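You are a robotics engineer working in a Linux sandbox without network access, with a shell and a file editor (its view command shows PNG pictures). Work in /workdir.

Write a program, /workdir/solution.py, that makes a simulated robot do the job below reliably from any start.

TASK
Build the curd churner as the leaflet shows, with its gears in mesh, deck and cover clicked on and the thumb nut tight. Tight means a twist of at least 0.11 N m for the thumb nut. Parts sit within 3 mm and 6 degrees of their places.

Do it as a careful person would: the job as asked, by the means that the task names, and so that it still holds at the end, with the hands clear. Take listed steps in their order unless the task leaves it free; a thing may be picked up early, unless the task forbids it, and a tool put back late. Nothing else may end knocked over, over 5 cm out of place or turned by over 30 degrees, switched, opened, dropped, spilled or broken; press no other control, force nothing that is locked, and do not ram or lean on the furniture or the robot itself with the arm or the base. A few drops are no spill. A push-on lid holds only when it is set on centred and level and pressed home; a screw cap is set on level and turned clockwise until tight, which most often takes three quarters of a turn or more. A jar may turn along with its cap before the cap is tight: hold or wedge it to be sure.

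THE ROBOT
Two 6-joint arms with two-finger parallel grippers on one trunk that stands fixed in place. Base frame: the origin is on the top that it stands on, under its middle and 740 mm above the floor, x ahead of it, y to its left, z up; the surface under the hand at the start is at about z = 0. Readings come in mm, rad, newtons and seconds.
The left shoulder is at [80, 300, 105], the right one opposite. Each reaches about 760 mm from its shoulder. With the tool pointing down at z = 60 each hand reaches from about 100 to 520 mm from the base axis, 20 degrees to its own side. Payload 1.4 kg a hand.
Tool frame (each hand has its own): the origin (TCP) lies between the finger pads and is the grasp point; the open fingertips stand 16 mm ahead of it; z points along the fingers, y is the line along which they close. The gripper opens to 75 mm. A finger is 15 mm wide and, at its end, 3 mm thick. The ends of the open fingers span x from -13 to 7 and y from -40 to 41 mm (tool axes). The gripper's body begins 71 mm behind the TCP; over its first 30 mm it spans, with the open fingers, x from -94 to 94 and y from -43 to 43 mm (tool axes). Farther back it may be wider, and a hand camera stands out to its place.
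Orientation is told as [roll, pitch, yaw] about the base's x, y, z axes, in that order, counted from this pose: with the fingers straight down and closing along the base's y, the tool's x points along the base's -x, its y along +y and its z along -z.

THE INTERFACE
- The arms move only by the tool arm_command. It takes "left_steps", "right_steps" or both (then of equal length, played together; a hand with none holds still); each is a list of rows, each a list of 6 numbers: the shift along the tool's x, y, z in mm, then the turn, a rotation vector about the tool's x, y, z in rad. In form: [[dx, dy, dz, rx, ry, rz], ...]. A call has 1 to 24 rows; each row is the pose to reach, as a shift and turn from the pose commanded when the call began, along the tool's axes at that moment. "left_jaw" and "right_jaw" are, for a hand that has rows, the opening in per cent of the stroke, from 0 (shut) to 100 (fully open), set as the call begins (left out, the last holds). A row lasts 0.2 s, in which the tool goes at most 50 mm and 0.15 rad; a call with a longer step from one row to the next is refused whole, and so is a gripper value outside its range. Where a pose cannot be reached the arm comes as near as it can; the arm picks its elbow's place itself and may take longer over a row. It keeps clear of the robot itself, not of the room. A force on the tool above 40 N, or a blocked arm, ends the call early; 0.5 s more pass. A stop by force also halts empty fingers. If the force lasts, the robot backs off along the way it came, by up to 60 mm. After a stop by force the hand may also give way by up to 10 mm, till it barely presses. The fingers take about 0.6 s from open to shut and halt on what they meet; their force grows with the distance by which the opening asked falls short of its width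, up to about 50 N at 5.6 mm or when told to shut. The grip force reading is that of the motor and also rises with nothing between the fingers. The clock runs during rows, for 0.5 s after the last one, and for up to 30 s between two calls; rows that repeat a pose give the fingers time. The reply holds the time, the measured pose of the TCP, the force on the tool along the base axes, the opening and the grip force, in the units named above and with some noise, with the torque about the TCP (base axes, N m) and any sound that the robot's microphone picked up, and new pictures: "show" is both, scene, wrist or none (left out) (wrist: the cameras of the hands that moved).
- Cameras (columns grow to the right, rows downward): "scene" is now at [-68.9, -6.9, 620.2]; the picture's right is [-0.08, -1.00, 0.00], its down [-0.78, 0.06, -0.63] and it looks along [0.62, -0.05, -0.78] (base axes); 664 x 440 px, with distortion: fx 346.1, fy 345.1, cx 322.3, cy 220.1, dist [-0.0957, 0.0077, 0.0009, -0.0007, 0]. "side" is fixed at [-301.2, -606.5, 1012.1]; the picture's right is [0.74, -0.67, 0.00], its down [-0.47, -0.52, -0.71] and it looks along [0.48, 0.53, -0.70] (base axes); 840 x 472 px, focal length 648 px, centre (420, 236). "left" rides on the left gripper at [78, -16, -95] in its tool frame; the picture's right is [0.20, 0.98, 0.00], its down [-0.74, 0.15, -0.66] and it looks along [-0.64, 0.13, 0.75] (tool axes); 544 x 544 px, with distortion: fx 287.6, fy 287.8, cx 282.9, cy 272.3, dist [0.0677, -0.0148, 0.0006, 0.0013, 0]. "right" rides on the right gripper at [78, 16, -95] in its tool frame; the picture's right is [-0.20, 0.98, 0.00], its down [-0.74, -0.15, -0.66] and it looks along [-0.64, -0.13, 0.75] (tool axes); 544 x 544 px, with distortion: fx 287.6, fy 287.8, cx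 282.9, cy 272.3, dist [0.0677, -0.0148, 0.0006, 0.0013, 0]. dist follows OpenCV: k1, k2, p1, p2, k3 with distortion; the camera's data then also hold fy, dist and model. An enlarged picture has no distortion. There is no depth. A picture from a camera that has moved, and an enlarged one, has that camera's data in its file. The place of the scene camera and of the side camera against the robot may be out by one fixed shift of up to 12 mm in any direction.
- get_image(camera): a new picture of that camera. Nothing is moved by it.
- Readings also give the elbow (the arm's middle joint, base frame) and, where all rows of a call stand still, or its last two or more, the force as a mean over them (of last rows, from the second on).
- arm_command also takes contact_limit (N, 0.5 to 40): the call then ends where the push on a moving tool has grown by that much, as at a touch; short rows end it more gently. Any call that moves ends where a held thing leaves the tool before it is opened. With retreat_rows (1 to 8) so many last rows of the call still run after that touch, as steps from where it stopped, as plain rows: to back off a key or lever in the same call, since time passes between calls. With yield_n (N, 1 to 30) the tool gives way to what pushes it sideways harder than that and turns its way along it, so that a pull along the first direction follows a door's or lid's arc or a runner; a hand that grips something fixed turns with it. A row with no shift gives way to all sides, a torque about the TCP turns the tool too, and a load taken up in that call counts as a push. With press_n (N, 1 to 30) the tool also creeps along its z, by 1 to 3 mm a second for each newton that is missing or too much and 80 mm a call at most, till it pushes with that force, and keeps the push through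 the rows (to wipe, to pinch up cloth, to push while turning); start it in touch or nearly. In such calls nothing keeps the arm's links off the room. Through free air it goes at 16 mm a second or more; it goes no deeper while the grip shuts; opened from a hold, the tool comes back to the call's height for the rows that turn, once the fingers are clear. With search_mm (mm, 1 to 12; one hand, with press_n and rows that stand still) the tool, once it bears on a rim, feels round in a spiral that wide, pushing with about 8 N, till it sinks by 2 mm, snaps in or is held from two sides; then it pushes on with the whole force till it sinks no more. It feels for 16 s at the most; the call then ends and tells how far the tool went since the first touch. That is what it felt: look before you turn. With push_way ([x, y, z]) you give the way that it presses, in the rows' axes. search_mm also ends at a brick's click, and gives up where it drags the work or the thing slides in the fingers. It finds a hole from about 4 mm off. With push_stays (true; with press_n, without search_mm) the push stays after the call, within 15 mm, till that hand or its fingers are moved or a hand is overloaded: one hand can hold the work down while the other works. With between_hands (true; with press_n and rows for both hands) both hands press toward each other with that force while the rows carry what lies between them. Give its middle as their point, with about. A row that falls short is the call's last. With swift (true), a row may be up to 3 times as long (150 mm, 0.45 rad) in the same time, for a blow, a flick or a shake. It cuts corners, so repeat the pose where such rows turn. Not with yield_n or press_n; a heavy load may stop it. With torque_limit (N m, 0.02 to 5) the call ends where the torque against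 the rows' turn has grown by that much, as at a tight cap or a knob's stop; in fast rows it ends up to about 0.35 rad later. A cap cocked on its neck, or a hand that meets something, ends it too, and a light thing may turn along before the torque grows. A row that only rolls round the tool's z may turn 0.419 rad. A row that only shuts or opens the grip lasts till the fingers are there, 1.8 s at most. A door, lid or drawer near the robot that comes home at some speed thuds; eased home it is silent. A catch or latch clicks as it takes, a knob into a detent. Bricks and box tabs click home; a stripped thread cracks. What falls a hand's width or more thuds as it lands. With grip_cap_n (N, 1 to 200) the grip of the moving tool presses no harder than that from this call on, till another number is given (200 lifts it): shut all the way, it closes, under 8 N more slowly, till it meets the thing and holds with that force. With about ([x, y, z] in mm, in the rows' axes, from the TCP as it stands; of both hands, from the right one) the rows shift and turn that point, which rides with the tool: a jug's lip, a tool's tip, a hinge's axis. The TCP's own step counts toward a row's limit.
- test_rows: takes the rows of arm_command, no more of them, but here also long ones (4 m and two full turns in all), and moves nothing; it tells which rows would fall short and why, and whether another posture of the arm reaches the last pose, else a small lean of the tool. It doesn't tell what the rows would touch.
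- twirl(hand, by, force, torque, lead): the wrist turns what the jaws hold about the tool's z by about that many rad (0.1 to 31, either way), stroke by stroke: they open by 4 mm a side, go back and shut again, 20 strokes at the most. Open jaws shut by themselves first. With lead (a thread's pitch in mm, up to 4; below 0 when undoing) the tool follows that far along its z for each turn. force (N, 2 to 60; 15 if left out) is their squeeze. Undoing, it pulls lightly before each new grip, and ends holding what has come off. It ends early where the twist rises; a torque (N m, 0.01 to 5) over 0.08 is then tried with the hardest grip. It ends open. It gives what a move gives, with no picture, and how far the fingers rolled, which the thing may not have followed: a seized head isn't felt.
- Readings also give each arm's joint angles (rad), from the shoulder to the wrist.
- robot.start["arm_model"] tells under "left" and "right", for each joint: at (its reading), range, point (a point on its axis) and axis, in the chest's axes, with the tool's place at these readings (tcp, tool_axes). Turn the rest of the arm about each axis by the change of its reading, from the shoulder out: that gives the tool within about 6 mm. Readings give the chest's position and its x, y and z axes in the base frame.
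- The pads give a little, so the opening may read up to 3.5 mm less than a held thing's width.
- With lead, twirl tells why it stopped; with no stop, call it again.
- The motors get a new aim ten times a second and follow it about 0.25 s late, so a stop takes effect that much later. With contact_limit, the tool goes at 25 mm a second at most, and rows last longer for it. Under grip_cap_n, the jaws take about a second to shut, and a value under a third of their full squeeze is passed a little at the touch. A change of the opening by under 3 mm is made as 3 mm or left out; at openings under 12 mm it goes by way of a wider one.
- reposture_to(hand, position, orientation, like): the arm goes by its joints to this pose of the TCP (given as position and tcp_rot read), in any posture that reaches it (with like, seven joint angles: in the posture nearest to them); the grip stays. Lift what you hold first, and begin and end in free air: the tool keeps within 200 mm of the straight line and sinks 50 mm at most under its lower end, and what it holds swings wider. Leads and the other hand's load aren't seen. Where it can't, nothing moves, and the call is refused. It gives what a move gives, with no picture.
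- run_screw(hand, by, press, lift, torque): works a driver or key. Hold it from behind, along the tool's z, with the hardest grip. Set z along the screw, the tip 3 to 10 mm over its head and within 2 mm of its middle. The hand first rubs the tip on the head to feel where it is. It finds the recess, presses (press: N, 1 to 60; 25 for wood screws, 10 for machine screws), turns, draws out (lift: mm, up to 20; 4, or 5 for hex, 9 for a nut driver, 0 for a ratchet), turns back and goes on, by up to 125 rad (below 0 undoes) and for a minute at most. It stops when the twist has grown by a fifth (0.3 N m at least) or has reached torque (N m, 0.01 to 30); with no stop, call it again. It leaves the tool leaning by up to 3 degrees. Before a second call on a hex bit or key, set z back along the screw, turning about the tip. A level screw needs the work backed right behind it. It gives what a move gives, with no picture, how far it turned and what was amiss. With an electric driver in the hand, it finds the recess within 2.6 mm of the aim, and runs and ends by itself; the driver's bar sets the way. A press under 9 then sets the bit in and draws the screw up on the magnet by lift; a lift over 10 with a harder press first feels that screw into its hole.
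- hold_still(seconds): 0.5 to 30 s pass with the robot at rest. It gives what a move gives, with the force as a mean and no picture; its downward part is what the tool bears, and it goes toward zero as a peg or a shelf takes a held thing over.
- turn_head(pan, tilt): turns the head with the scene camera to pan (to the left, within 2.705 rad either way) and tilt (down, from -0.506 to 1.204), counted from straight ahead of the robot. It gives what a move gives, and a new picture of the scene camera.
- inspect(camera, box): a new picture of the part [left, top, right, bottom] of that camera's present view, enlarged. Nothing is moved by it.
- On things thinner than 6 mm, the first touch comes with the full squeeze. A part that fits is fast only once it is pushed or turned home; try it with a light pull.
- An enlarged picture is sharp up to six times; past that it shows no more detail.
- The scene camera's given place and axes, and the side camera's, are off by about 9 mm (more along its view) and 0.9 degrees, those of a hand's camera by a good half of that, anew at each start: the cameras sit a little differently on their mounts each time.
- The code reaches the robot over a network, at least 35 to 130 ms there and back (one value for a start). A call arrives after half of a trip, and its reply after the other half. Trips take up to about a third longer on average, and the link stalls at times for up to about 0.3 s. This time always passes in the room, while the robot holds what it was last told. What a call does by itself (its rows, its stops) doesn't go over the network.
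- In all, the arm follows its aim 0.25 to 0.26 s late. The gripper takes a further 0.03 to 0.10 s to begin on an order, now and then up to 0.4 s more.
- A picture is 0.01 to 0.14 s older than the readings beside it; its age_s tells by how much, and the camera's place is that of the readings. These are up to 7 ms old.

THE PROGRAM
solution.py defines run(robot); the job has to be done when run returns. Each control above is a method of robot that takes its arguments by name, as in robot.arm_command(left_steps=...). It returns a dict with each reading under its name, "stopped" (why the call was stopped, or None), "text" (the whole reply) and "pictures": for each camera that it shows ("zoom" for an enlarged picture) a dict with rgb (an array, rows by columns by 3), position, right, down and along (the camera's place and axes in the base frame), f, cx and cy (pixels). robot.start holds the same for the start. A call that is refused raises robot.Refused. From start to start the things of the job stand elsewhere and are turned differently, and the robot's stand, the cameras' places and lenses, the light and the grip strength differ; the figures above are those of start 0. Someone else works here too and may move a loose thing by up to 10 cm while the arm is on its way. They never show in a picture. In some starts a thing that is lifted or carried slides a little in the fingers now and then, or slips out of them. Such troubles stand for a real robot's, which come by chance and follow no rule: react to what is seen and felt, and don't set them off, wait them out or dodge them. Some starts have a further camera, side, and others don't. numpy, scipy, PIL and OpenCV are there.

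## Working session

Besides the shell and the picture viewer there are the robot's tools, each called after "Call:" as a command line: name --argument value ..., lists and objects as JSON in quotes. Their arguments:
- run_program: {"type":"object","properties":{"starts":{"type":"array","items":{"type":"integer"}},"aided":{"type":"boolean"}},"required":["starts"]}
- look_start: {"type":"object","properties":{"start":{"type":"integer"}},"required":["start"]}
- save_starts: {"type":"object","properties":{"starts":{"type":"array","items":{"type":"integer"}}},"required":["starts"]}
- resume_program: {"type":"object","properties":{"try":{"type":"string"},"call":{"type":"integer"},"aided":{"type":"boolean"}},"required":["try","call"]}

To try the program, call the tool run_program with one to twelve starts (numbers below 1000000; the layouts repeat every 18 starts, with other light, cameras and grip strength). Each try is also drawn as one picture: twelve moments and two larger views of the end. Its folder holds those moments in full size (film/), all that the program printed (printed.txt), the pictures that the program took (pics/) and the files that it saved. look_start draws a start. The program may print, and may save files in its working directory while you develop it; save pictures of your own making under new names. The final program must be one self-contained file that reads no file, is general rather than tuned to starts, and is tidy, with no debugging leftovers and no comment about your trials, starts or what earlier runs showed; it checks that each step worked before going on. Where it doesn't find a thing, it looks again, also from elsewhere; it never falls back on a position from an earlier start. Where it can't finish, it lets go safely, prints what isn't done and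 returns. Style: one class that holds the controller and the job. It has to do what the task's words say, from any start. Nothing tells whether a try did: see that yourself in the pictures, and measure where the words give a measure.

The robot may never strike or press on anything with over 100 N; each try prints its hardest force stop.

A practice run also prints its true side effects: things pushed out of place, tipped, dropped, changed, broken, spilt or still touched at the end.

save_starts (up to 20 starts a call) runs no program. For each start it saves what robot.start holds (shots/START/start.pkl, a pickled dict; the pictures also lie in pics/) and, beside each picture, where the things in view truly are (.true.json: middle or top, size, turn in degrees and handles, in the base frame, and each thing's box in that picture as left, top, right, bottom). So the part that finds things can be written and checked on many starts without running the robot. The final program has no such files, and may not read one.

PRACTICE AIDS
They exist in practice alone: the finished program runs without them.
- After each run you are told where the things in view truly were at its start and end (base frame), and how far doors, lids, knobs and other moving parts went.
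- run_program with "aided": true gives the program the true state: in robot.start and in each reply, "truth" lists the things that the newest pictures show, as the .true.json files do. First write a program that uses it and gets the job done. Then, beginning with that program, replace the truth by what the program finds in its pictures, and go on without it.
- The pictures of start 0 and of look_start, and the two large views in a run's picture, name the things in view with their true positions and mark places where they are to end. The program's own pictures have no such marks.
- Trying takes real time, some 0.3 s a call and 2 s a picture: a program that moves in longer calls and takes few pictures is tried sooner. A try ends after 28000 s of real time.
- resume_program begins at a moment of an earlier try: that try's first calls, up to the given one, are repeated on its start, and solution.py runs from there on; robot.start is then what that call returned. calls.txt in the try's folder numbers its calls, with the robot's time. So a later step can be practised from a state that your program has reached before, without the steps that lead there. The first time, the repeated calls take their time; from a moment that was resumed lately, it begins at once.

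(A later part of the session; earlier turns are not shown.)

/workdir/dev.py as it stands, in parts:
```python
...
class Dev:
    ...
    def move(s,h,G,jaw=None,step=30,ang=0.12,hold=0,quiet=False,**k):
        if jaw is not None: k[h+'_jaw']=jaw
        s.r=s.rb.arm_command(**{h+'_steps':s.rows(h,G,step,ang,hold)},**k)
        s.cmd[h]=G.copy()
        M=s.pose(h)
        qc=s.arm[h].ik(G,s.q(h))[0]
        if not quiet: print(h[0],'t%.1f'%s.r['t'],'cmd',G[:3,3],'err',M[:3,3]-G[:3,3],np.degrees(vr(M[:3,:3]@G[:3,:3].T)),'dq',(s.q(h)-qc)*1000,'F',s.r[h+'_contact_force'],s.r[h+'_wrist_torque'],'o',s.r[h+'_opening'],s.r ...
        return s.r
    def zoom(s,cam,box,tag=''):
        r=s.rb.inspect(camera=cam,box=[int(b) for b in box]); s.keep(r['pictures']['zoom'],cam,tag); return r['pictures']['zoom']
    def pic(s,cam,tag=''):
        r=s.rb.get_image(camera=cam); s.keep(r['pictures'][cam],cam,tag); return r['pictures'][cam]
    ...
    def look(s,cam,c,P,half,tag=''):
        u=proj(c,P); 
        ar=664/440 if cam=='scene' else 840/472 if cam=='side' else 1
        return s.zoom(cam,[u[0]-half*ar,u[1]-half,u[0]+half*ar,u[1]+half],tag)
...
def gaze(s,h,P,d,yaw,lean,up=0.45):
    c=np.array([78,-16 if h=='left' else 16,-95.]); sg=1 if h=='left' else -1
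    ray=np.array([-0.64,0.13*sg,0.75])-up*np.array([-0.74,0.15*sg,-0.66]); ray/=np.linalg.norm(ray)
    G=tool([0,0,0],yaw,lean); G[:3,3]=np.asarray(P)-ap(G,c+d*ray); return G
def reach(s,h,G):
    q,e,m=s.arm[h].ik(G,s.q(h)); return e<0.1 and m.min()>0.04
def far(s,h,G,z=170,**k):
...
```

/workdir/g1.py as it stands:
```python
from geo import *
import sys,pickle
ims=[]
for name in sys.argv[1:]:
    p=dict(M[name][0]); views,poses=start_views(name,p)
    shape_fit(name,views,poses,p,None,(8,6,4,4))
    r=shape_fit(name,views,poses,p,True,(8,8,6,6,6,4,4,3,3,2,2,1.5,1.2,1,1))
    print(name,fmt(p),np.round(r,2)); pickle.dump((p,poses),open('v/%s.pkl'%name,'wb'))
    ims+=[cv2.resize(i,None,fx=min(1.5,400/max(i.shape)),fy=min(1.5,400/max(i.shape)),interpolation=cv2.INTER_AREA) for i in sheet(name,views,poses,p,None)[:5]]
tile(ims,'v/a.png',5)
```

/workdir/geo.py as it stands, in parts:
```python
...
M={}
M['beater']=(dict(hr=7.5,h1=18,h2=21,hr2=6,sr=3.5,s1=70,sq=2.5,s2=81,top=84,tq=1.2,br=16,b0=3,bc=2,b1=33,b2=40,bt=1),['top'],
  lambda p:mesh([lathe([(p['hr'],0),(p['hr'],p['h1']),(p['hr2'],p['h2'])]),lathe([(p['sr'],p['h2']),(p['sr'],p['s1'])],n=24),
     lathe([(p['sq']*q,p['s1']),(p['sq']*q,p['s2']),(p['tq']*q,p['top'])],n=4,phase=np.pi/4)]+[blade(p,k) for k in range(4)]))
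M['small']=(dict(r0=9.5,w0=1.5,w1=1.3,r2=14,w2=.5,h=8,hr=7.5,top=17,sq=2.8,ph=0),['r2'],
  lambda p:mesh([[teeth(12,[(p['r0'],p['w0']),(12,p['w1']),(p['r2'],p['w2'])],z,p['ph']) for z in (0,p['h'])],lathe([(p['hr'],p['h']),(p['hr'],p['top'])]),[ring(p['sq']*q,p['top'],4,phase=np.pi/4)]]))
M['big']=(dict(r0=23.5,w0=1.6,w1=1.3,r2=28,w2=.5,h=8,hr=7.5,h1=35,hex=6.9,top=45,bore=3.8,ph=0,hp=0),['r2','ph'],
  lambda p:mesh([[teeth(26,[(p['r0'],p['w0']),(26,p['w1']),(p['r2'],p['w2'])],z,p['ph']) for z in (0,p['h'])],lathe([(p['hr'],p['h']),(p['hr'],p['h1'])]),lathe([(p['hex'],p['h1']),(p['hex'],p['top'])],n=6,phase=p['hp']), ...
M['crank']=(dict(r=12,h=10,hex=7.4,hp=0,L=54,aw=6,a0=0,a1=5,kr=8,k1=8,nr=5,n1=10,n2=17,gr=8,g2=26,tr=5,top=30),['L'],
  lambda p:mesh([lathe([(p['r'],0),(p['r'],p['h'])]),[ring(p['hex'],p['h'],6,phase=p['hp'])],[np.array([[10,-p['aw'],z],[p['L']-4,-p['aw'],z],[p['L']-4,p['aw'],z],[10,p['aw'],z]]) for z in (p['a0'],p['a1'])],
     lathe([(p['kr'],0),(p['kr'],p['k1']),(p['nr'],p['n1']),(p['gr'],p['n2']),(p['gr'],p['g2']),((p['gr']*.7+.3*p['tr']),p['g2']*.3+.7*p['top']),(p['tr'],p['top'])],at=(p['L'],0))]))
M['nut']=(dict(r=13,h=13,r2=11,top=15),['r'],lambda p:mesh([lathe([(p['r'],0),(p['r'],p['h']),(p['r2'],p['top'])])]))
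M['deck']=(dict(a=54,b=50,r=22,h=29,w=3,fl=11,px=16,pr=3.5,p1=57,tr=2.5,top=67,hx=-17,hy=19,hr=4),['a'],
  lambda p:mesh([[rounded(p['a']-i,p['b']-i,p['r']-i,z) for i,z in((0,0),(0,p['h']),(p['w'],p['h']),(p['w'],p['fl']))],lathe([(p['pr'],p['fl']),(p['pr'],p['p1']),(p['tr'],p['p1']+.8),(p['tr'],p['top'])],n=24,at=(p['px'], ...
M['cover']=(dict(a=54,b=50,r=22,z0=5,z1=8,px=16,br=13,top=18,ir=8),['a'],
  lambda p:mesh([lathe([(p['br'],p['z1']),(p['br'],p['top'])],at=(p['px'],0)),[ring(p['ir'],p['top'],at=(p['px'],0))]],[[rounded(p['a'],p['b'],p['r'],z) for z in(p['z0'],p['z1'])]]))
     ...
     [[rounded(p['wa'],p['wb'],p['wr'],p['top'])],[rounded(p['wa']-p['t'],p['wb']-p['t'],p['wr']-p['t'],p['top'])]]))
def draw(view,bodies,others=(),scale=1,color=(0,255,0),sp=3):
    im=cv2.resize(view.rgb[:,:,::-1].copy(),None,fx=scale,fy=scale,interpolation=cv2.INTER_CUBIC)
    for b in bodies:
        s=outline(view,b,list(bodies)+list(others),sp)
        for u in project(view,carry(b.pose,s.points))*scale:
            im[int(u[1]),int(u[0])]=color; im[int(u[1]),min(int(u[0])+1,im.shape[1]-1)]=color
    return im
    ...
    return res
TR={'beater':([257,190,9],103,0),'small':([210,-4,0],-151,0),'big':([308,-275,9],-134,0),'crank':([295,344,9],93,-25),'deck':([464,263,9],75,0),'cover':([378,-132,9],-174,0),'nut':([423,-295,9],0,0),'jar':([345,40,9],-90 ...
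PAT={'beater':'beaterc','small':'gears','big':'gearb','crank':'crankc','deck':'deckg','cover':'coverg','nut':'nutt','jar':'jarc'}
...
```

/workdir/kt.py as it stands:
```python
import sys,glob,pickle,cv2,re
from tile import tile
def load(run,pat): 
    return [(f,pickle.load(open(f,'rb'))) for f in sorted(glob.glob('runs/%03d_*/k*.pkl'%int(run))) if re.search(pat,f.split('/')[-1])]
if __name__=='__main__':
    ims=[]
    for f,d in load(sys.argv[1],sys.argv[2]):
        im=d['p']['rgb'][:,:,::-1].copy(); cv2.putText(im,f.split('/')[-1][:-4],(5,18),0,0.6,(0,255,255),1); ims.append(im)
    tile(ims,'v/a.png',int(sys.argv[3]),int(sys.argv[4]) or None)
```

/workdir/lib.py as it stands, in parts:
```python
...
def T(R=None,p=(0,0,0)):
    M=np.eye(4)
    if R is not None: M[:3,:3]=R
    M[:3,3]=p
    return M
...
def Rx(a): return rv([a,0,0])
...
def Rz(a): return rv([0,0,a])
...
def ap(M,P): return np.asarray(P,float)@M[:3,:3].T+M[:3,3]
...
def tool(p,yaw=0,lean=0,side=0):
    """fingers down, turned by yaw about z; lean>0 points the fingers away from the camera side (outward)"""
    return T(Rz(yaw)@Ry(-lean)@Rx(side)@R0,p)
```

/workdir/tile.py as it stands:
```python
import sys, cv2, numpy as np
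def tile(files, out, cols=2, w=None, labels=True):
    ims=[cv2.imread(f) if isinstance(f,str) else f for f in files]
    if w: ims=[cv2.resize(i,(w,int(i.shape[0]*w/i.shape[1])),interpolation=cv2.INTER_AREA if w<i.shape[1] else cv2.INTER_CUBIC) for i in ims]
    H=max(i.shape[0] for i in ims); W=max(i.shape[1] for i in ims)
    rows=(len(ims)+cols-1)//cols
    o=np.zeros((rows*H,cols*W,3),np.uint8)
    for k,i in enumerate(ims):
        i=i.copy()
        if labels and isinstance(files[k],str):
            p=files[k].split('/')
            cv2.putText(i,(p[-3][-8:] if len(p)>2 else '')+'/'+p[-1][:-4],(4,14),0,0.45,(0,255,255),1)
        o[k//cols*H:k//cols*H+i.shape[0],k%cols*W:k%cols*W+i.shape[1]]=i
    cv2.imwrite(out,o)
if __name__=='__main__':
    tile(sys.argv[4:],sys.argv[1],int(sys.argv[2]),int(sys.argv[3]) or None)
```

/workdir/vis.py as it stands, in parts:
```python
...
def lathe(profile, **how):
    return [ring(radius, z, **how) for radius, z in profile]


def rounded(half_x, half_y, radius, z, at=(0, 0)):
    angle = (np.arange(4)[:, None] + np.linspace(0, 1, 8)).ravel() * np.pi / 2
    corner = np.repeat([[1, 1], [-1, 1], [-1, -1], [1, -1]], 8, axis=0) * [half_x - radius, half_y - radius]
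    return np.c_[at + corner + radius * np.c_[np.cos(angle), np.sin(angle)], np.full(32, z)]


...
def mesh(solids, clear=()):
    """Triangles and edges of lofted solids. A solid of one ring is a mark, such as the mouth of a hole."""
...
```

View /workdir/v/a.png

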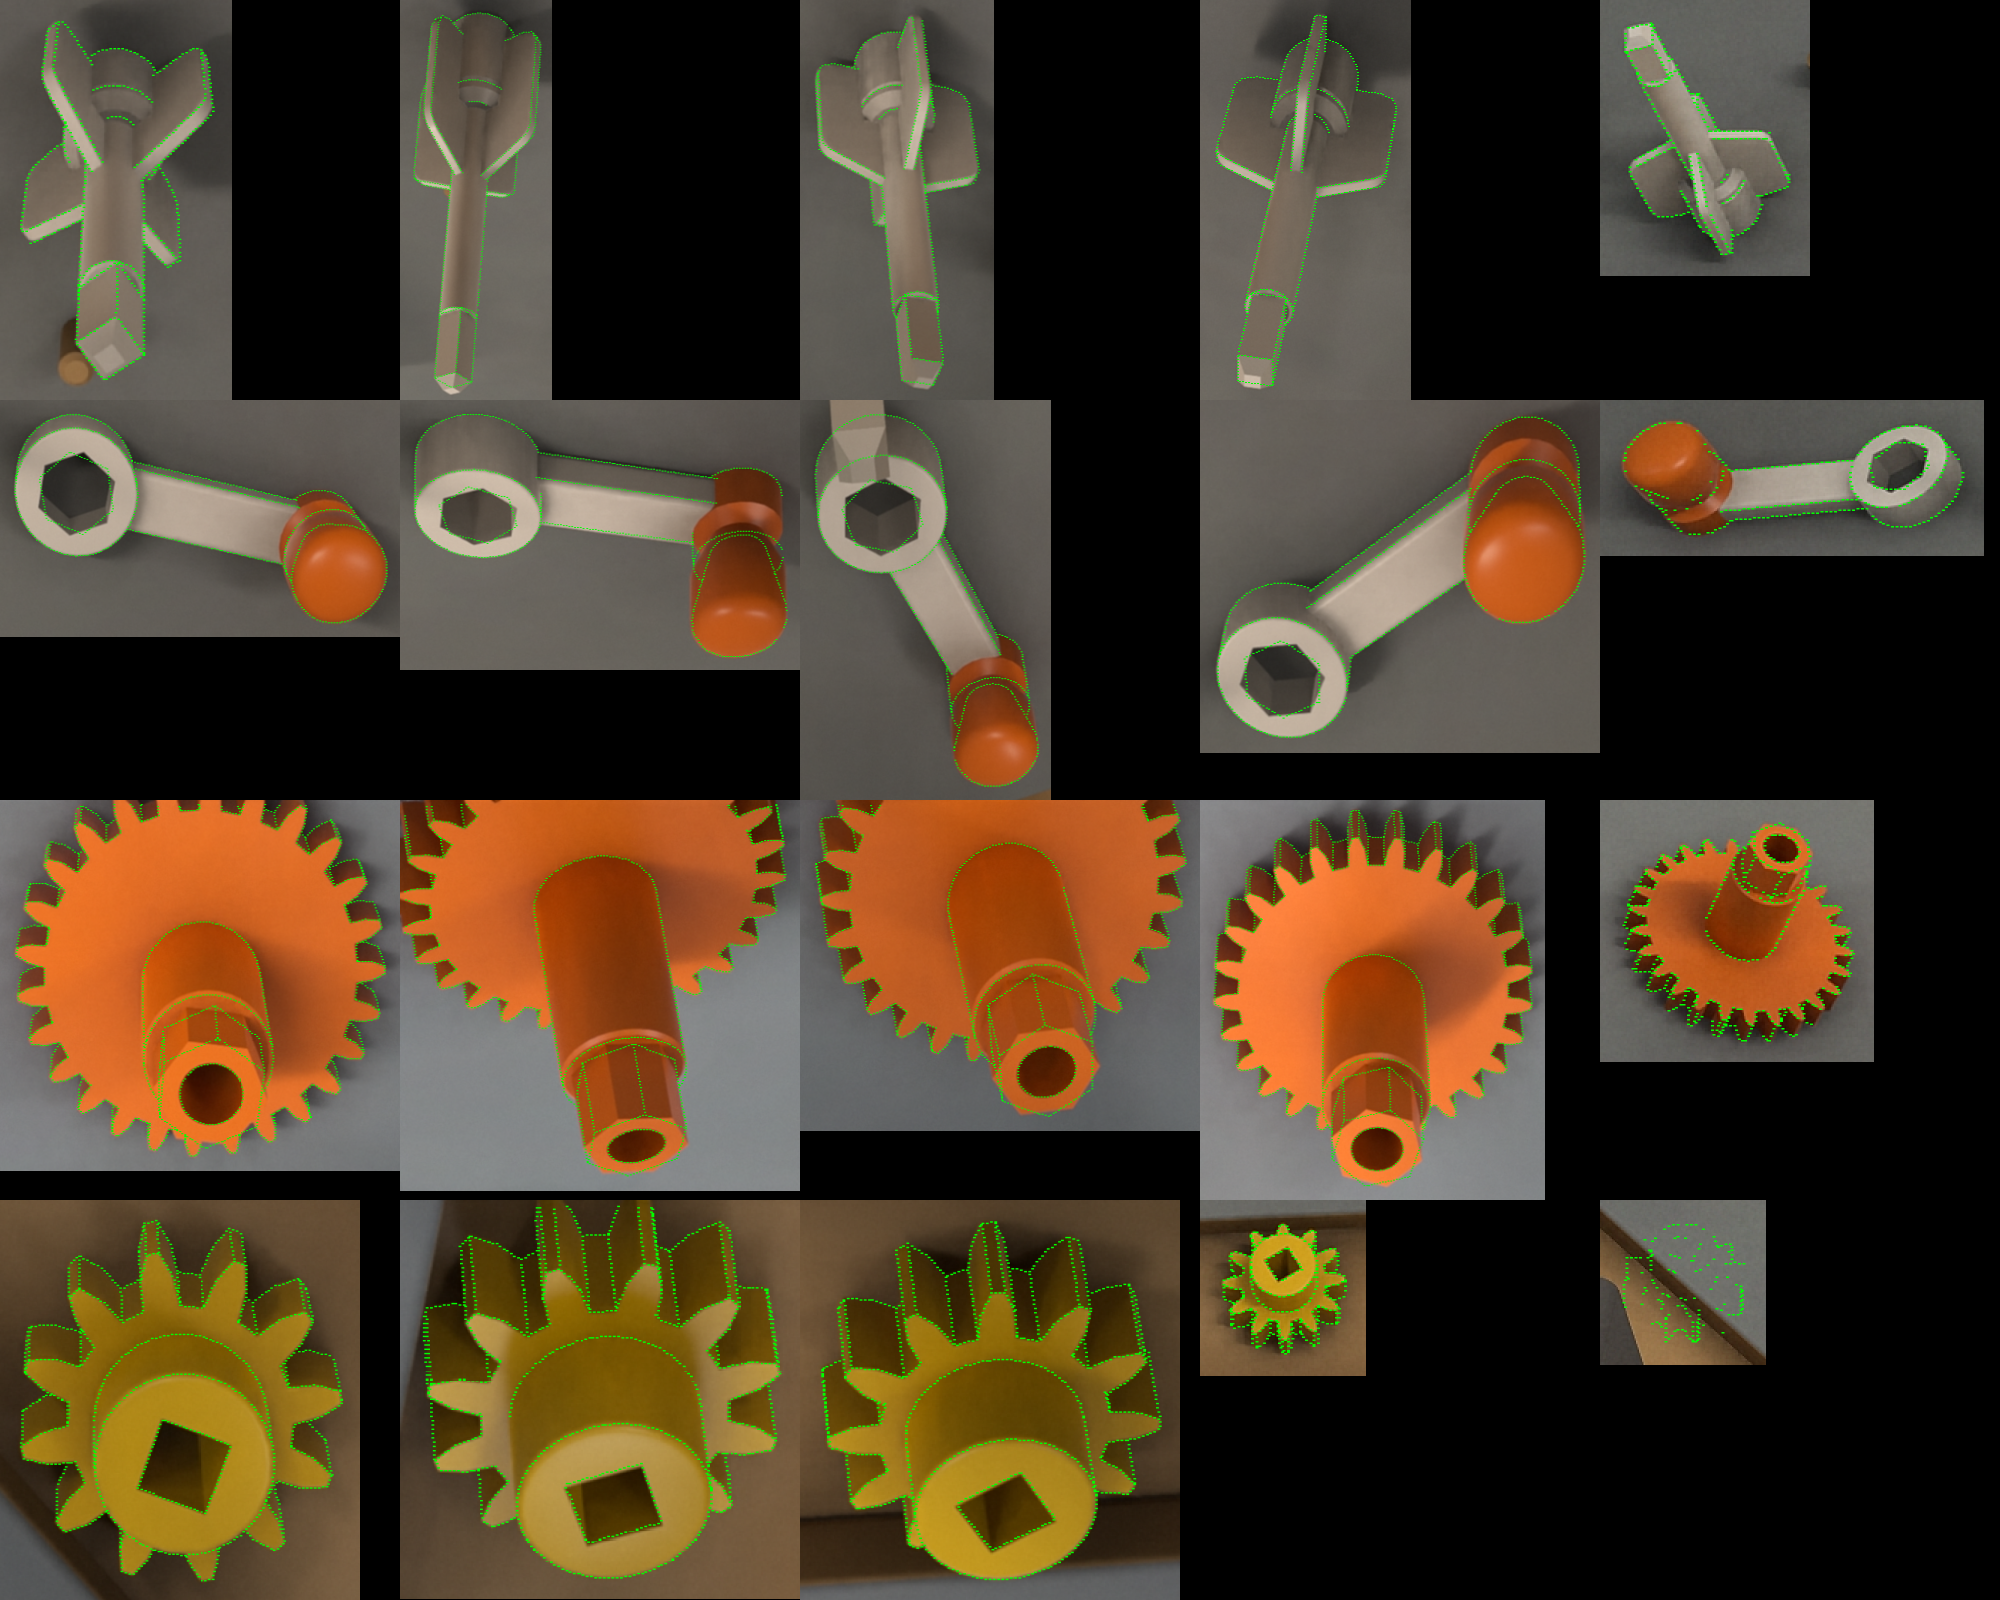

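```bash
cd /workdir; python3 - <<'EOF'
import re
s=open('geo.py').read()
s=s.replace("dict(hr=7.5,h1=18,h2=21,hr2=6,sr=3.5,s1=70,sq=2.5,s2=81,top=84,tq=1.2,br=16,b0=3,bc=2,b1=33,b2=40,bt=1)","dict(hr=7.5,h1=16.1,h2=18.5,hr2=5,sr=4.05,s1=66.6,sq=2.8,s2=80.8,top=84,tq=1.4,br=15.85,b0=4.4,bc=3,b1=29.3,b2=36.2,bt=1)")
s=s.replace("r0=9.5,w0=1.5,w1=1.3,r2=14,w2=.5,h=8,hr=7.5,top=17,sq=2.8","r0=9.8,w0=1.58,w1=1.4,r2=14,w2=.54,h=8,hr=7.5,top=17,sq=3.05")
s=s.replace("r0=23.5,w0=1.6,w1=1.3,r2=28,w2=.5,h=8,hr=7.5,h1=35,hex=6.9,top=45,bore=3.8,ph=0,hp=0","r0=23.8,w0=1.6,w1=1.4,r2=28,w2=.54,h=8,hr=9,h1=35,hex=7.5,top=45,bore=4.2,ph=0,hp=.52")
s=s.replace("r=12,h=10,hex=7.4,hp=0,L=54,aw=6,a0=0,a1=5,kr=8,k1=8,nr=5,n1=10,n2=17,gr=8,g2=26,tr=5,top=30),['L']","r=12,h=10.8,hex=7.9,hp=.52,L=52.5,aw=6,a0=0,a1=6,kr=9,k1=8,nr=6,n1=10,n2=20,gr=9.3,g2=26,tr=5.4,top=30),['r','a0']")
s=s.replace("(p['nr'],p['n1']),","(p['nr'],p['n1']),(p['nr']+.2,p['n1']+2),")
s=s.replace("[295,344,9],93,-25","[295,344,9],93,-25")
open('geo.py','w').write(s)
EOF
python3 g1.py beater crank big small; cp v/a.png v/b.png;  python3 g1.py deck jar cover nut
```

```text
beater hr=7.58 h1=17.67 h2=18.60 hr2=5.00 sr=4.12 s1=66.96 sq=2.85 s2=81.49 top=84.00 tq=1.36 br=15.97 b0=4.62 bc=3.44 b1=29.40 b2=36.35 bt=0.98 [0.21 0.2  0.21 0.2  0.15 0.09]
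crank r=12.00 h=10.76 hex=7.94 hp=0.52 L=52.12 aw=5.91 a0=0.00 a1=5.77 kr=9.01 k1=6.89 nr=6.36 n1=9.32 n2=15.36 gr=9.29 g2=26.24 tr=5.90 top=28.87 [0.27 0.29 0.37 0.31 0.16 0.15]
big r0=23.83 w0=1.59 w1=1.39 r2=28.00 w2=0.53 h=7.89 hr=8.98 h1=34.34 hex=7.71 top=45.40 bore=4.19 ph=0.00 hp=0.52 [0.22 0.24 0.24 0.24 0.17 1.07]
small r0=9.80 w0=1.58 w1=1.40 r2=14.00 w2=0.54 h=8.02 hr=7.55 top=16.92 sq=3.05 ph=-0.00 [0.3  0.36 0.26 0.17 1.06]
deck a=54.00 b=50.03 r=23.78 h=30.34 w=2.72 fl=10.64 px=14.16 pr=3.93 p1=56.82 tr=3.27 top=66.47 hx=-20.28 hy=18.09 hr=4.24 [0.24 0.44 0.3  0.31 0.26 0.19]
jar a=53.00 b=50.13 r=20.86 h=6.52 wa=51.93 wb=47.14 wr=20.77 top=74.06 t=2.40 fl=8.33 hx=-19.41 hy=18.37 pr=3.11 p1=18.64 p2=17.59 tr=0.77 [0.26 0.59 0.52 0.36 0.53 0.69 0.55 0.4  0.88 0.41]
cover a=54.00 b=49.48 r=23.82 z0=7.27 z1=7.28 px=15.38 br=13.18 top=16.34 ir=7.57 [0.26 0.14 0.26 0.25 0.98]
nut r=13.00 h=12.57 r2=11.06 top=14.62 [0.19 0.24 0.36 0.15 0.98]
```

View /workdir/v/a.png

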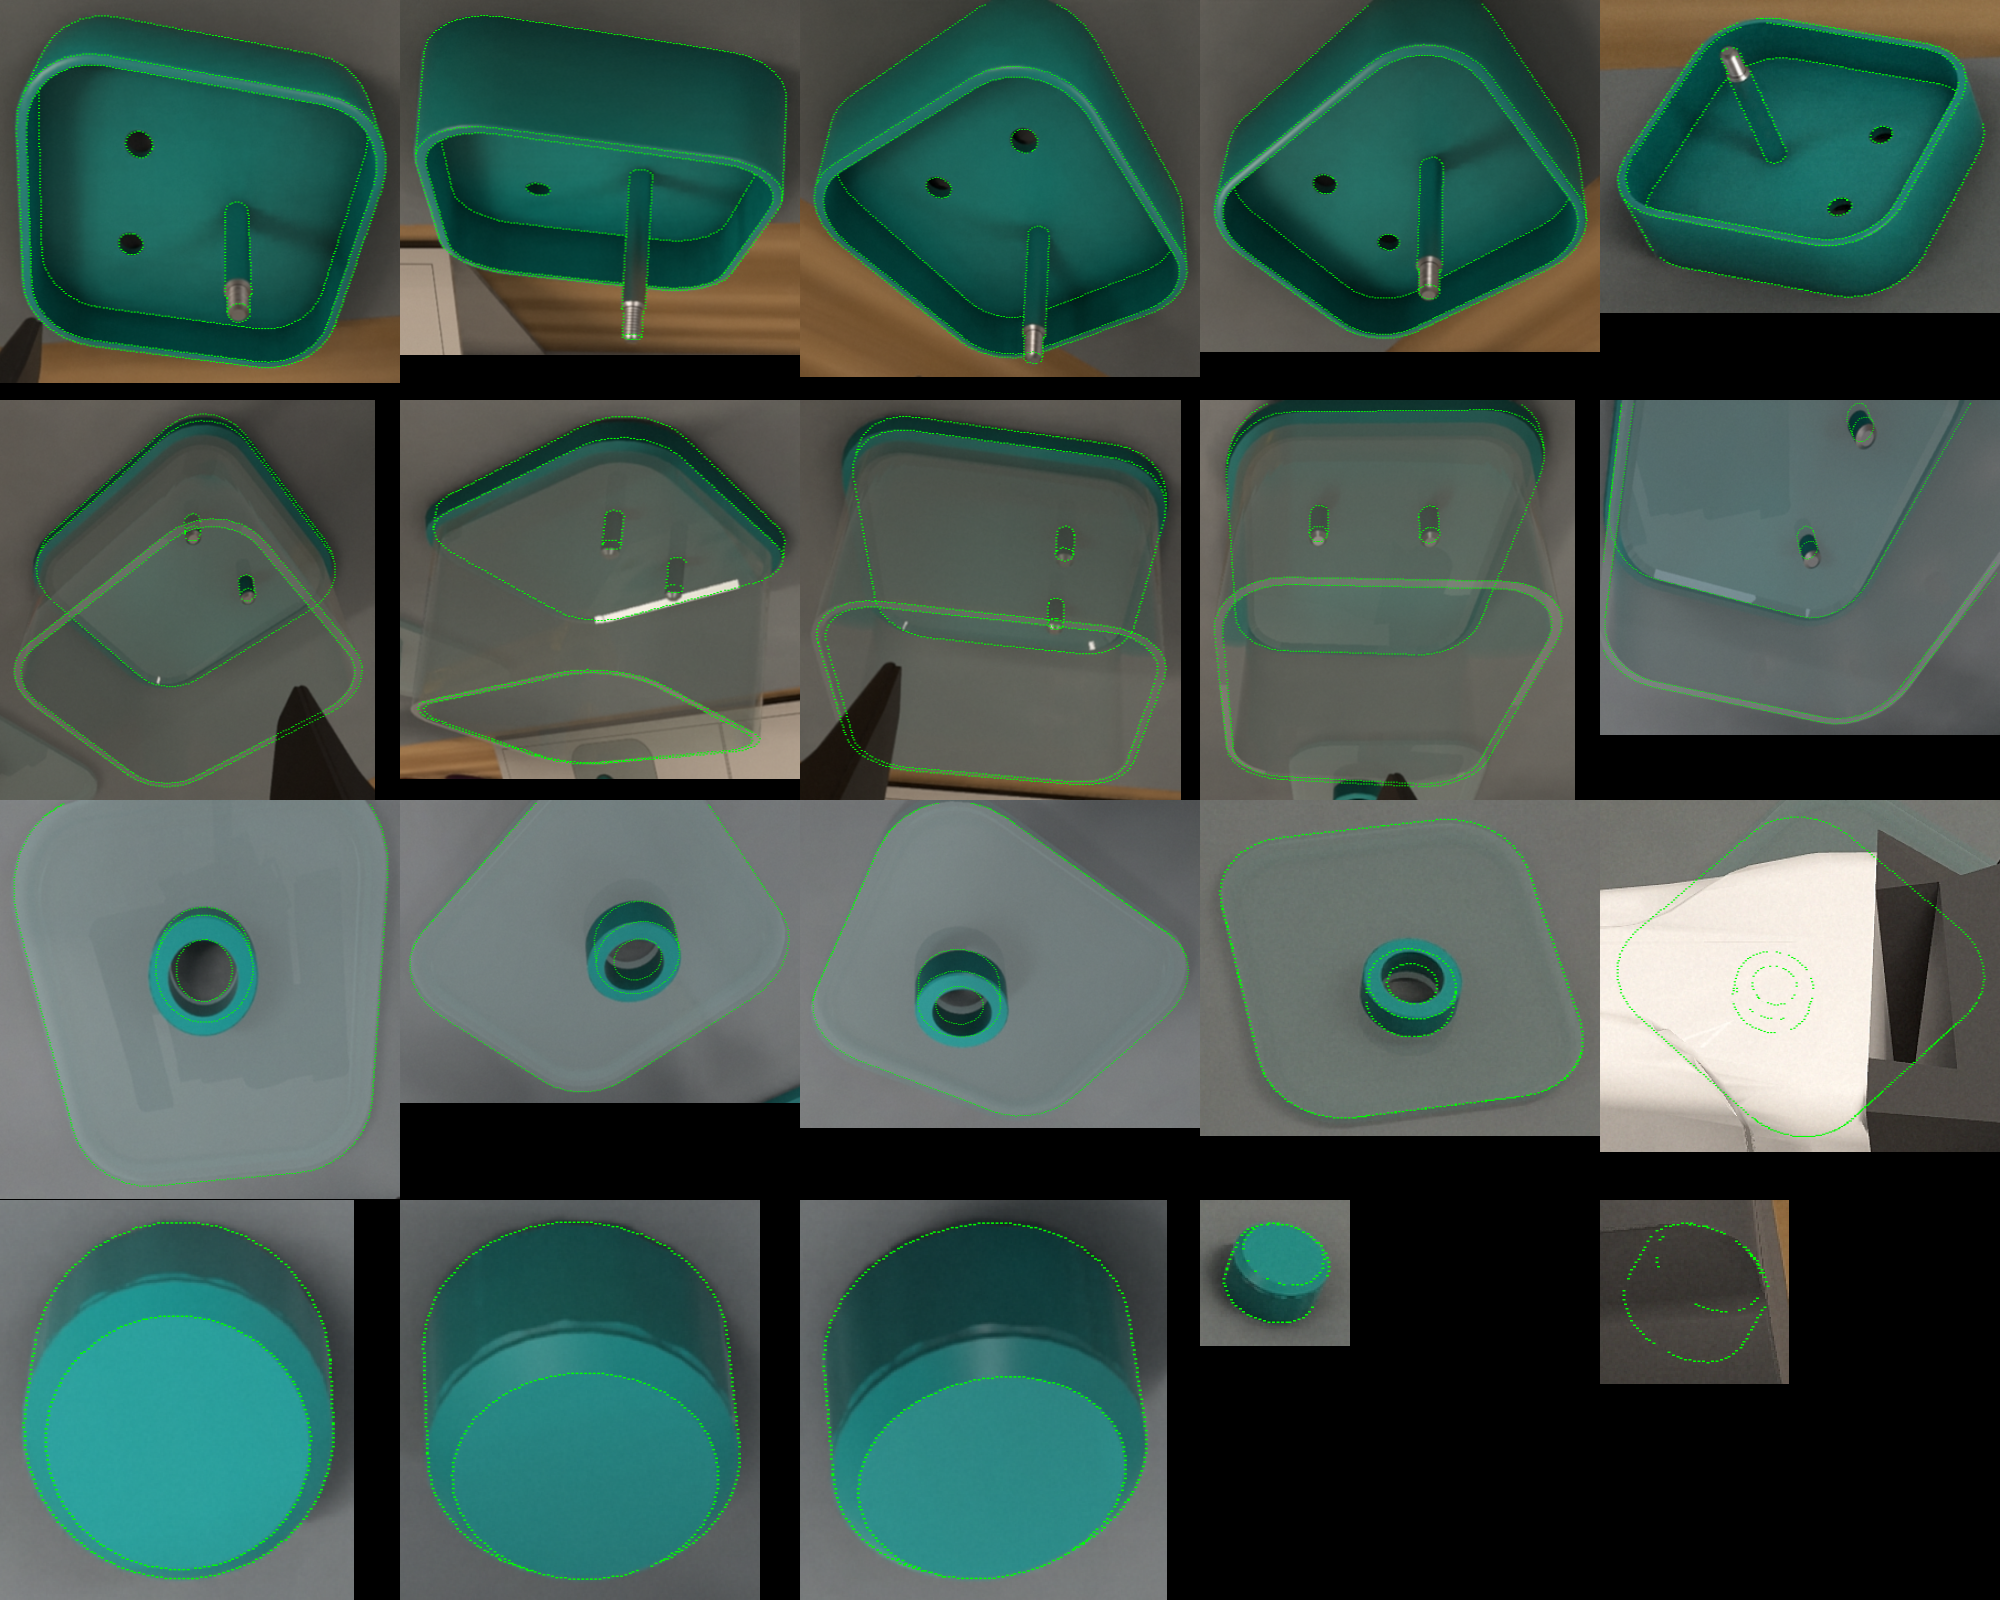

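```bash
cd /workdir; python3 - <<'EOF'
from geo import *
ims=[]
for pat in ('jarcl2','jarcl3','jarcs','covergr3'):
    im=load(5,pat+'.pkl')[0][1]['p']['rgb'].astype(np.float32)
    if pat=='jarcs': im=cv2.resize(im[20:420,130:530],(544,544),interpolation=cv2.INTER_CUBIC)
    m=np.median(im,axis=(0,1)); im=cv2.GaussianBlur(im,(0,0),.7)
    ims.append(np.clip((im-m)*3.5+140,0,255).astype(np.uint8)[:,:,::-1])
tile(ims,'v/a.png',2,640)
EOF
```

```text
(no output)
```

View /workdir/v/a.png

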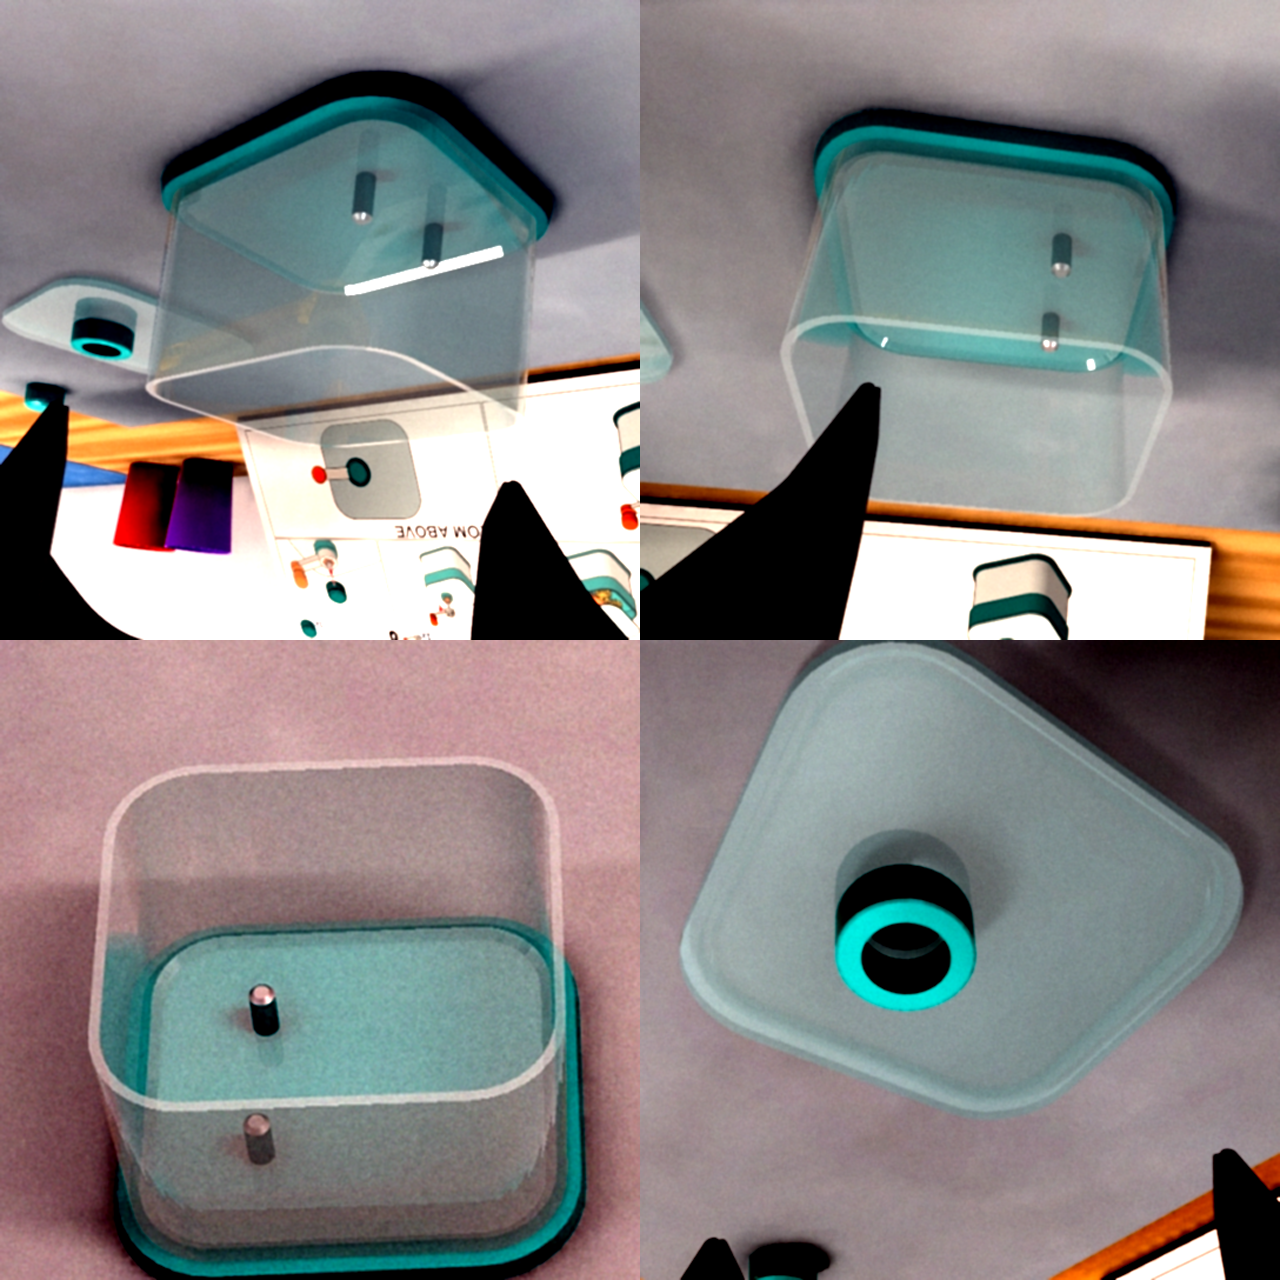

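```bash
cd /workdir; python3 - <<'EOF'
s=open('geo.py').read()
a=s.index("M['cover']"); b=s.index("def draw")
s=s[:a]+'''M['cover']=(dict(a=54,b=50,r=24,z0=4,z1=7,px=14,br=15,top=18,ir=9.4),['a','top'],
  lambda p:mesh([lathe([(p['br'],p['z1']),(p['br'],p['top']),(p['ir'],p['top']),(p['ir'],p['z1'])],at=(p['px'],0))],[[rounded(p['a'],p['b'],p['r'],z) for z in(p['z0'],p['z1'])]]))
M['jar']=(dict(a=54,b=50,r=24,h=5,wa=51,wb=47,wr=21,top=70,t=2.4,fl=7,hx=-20.2,hy=18,pr=3,p1=18,p2=20,tr=1.6),['top'],
  lambda p:mesh([[rounded(p['a'],p['b'],p['r'],z) for z in(0,p['h'])]]+[lathe([(p['pr'],p['fl']),(p['pr'],p['p1']),(p['tr'],p['p2'])],n=16,at=(p['hx'],s*p['hy'])) for s in(1,-1)],
     [[rounded(p['wa'],p['wb'],p['wr'],p['top'])],[rounded(p['wa']-p['t'],p['wb']-p['t'],p['wr']-p['t'],p['top'])]]))
'''+s[b:]
s=s.replace("dict(a=54,b=50,r=22,h=29,w=3,fl=11,px=16,pr=3.5,p1=57,tr=2.5,top=67,hx=-17,hy=19,hr=4)","dict(a=54,b=50,r=24,h=30.3,w=2.7,fl=10.6,px=14,pr=3.9,p1=56.8,tr=3.2,top=66.5,hx=-20.2,hy=18,hr=4.3)")
s=s.replace("L=load(5,PAT[name]+r'([lr]\\d|s|d).pkl')","L=load(5,PAT[name]+(r'([lr]\\d|s|d).pkl' if name in('beater','crank','deck') else r'([lr]\\d|s).pkl' if name!='jar' else '(l1|l3|l4|r3|r4|s|d).pkl'))")
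open('geo.py','w').write(s)
EOF
python3 g1.py jar cover
```

```text
jar a=53.16 b=48.61 r=22.89 h=6.54 wa=50.49 wb=46.47 wr=20.60 top=70.00 t=2.36 fl=7.85 hx=-20.24 hy=17.83 pr=2.92 p1=19.74 p2=21.25 tr=1.77 [0.68 0.22 0.27 0.44 0.49 0.19 0.24]
cover a=54.00 b=49.81 r=23.87 z0=8.19 z1=8.21 px=13.82 br=14.90 top=18.00 ir=9.71 [0.29 0.15 0.16 0.22]
```

View /workdir/v/a.png

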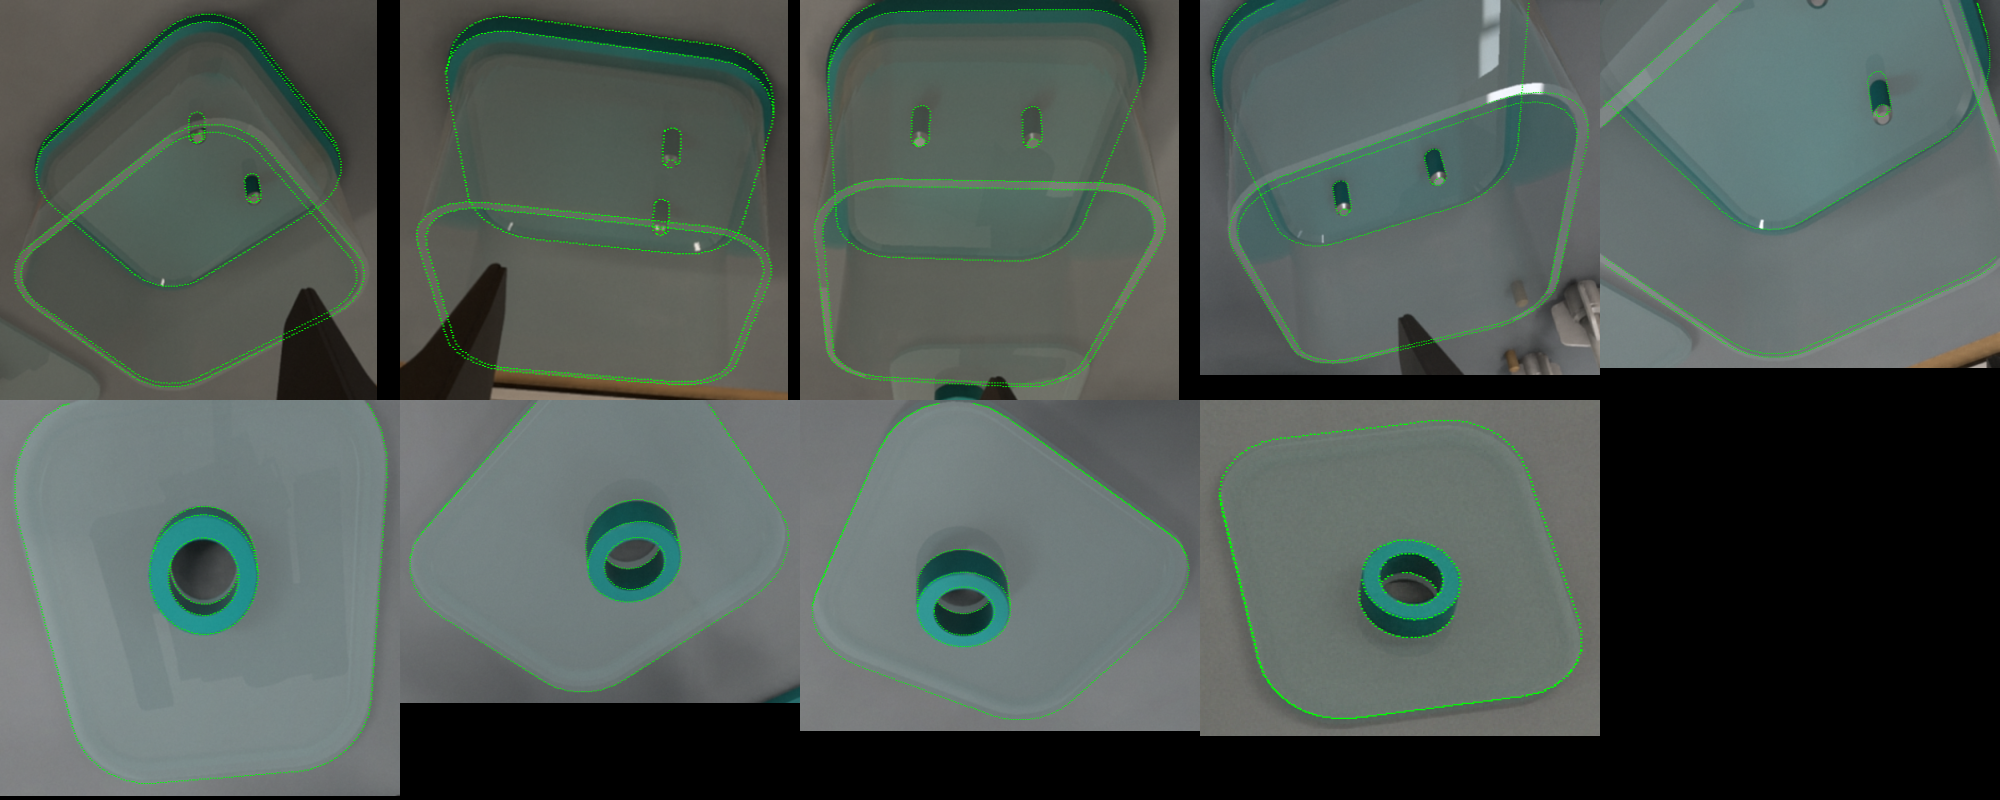

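```bash
cd /workdir
cat > solution.py <<'EOF'
import sys,os,time; sys.path.insert(0,'/workdir')
from dev import *
def run(robot):
    s=Dev(robot); rng=np.random.default_rng(1)
    c=s.pic('scene','full')
    h='left'
    for k,(roll,jaw) in enumerate([(0,100),(0.8,100),(1.5,100),(1.5,0),(2.0,100),(-0.8,100),(-1.4,100),(0,0)]):
        G=tool([230,40,330],-1.2,1.5)@T(Rz(roll))
        if not reach(s,h,G): print('no',roll); continue
        far(s,h,G,jaw=jaw,hold=4)
        s.look('scene',c,ap(G,[-15,0,-35]),58,'fing%d'%k)
    s.move(h,tool([250,200,200],-0.5,0.5),jaw=100,quiet=True)
    for h in ('left','right'):
        sg=1 if h=='left' else -1; b=np.array([60,300*sg]); n=0
        while n<28:
            P=np.array([rng.uniform(280,440),sg*rng.uniform(-40,260)+30,30]); az=np.arctan2(P[1]-b[1],P[0]-b[0])
            G=gaze(s,h,P,rng.uniform(200,280),az+rng.uniform(-1.5,1.5),rng.uniform(0,0.7),0.4)@T(Rx(rng.uniform(-.3,.3)))
            if not(reach(s,h,G) and G[2,3]>125 and G[0,3]<440 and ap(G,[78,0,-95])[2]>140 and ap(G,[-90,0,-170])[0]<520): continue
            far(s,h,G); s.zoom(h,[40,0,504,400],'cal'); n+=1
        G=gaze(s,h,[400,250,30] if h=='left' else [340,-200,20],230,0,0.2,0.4); far(s,h,G)
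        for jaw in (100,50,0,100):
            s.move(h,G,jaw=jaw,hold=5,quiet=True); s.zoom(h,[130,160,430,460],'own%d'%jaw)
        for ax in range(3):
            for d in (6,-3,-3,-6,3,3):
                G=G.copy(); G[ax,3]+=d; s.move(h,G,quiet=True); s.zoom(h,[120,0,440,300],'small')
        far(s,h,tool([150,520*sg,200],1.2*sg,0.4))
    for P in ([345,40,40],[464,263,30],[308,-275,20],[378,-132,15],[276,260,50],[423,-295,15],[257,190,50],[295,344,20],[213,-70,10]): s.look('scene',c,P,38,'obj')
    for x in (225,525):
        for y in (-340,420): s.look('scene',c,[x,y,9],38,'obj')
    s.zoom('scene',[80,130,300,340],'obj');s.zoom('scene',[280,130,500,340],'obj');s.zoom('scene',[0,0,664,440],'wide')
    c=s.pic('side','full')
    for P in ([345,40,40],[464,263,30],[308,-275,20],[378,-132,15],[276,260,50],[423,-295,15],[213,-70,10],[225,420,9],[525,420,9]): s.look('side',c,P,40,'obj')
    s.zoom('side',[270,140,670,460],'obj')
EOF
```

```text
(no output)
```

Call:
run_program --starts '[0]'

```text
start 0: the program ran to its end; ended at 282 s after 334 calls; force stops 0; side effects: none; picture: runs/006_start0/film.png
truly, at the start (base frame, mm): churner beater middle [257.0, 190.0, 51.0], turned 103.0 degrees; small gear middle [216.0, -131.0, 14.0], turned -146.0 degrees; churner beater middle [276.0, 260.0, 51.0], turned 71.0 degrees; small gear middle [210.0, -4.0, 9.0], turned -151.0 degrees; big gear middle [308.0, -275.0, 32.0], turned -134.0 degrees; churner crank middle [295.0, 344.0, 24.0], turned 93.0 degrees; gear deck middle [464.0, 263.0, 43.0], turned 75.0 degrees; gear cover middle [378.0, -132.0, 18.0], turned -174.0 degrees; thumb nut middle [423.0, -295.0, 17.0], turned -177.0 degrees; churner jar middle [345.0, 40.0, 44.0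], turned -90.0 degrees; churner work board middle [375.0, 40.0, 12.0], turned -90.0 degrees; purple stock tumbler middle [680.0, -425.0, 45.0], turned 90.0 degrees; blue stock tumbler middle [585.0, 575.0, 45.0], turned 90.0 degrees; churner leaflet middle [652.0, -38.0, 133.0], turned -90.0 degrees; red stock tumbler middle [675.0, -510.0, 45.0], turned 90.0 degrees; yellow stock tumbler middle [685.0, 505.0, 45.0], turned 90.0 degrees
truly, at the end (base frame, mm): churner beater middle [257.0, 190.0, 51.0], turned 103.0 degrees; small gear middle [216.0, -131.0, 14.0], turned -146.0 degrees; churner beater middle [276.0, 260.0, 51.0], turned 71.0 degrees; small gear middle [210.0, -4.0, 9.0], turned -151.0 degrees; big gear middle [308.0, -275.0, 32.0], turned -134.0 degrees; churner crank middle [295.0, 344.0, 24.0], turned 93.0 degrees; gear deck middle [464.0, 263.0, 43.0], turned 75.0 degrees; gear cover middle [378.0, -132.0, 18.0], turned -174.0 degrees; thumb nut middle [423.0, -295.0, 17.0], turned -177.0 degrees
```

```bash
cd /workdir; python3 kt.py 6 'fing|wide' 3 0
```

```text
(no output)
```

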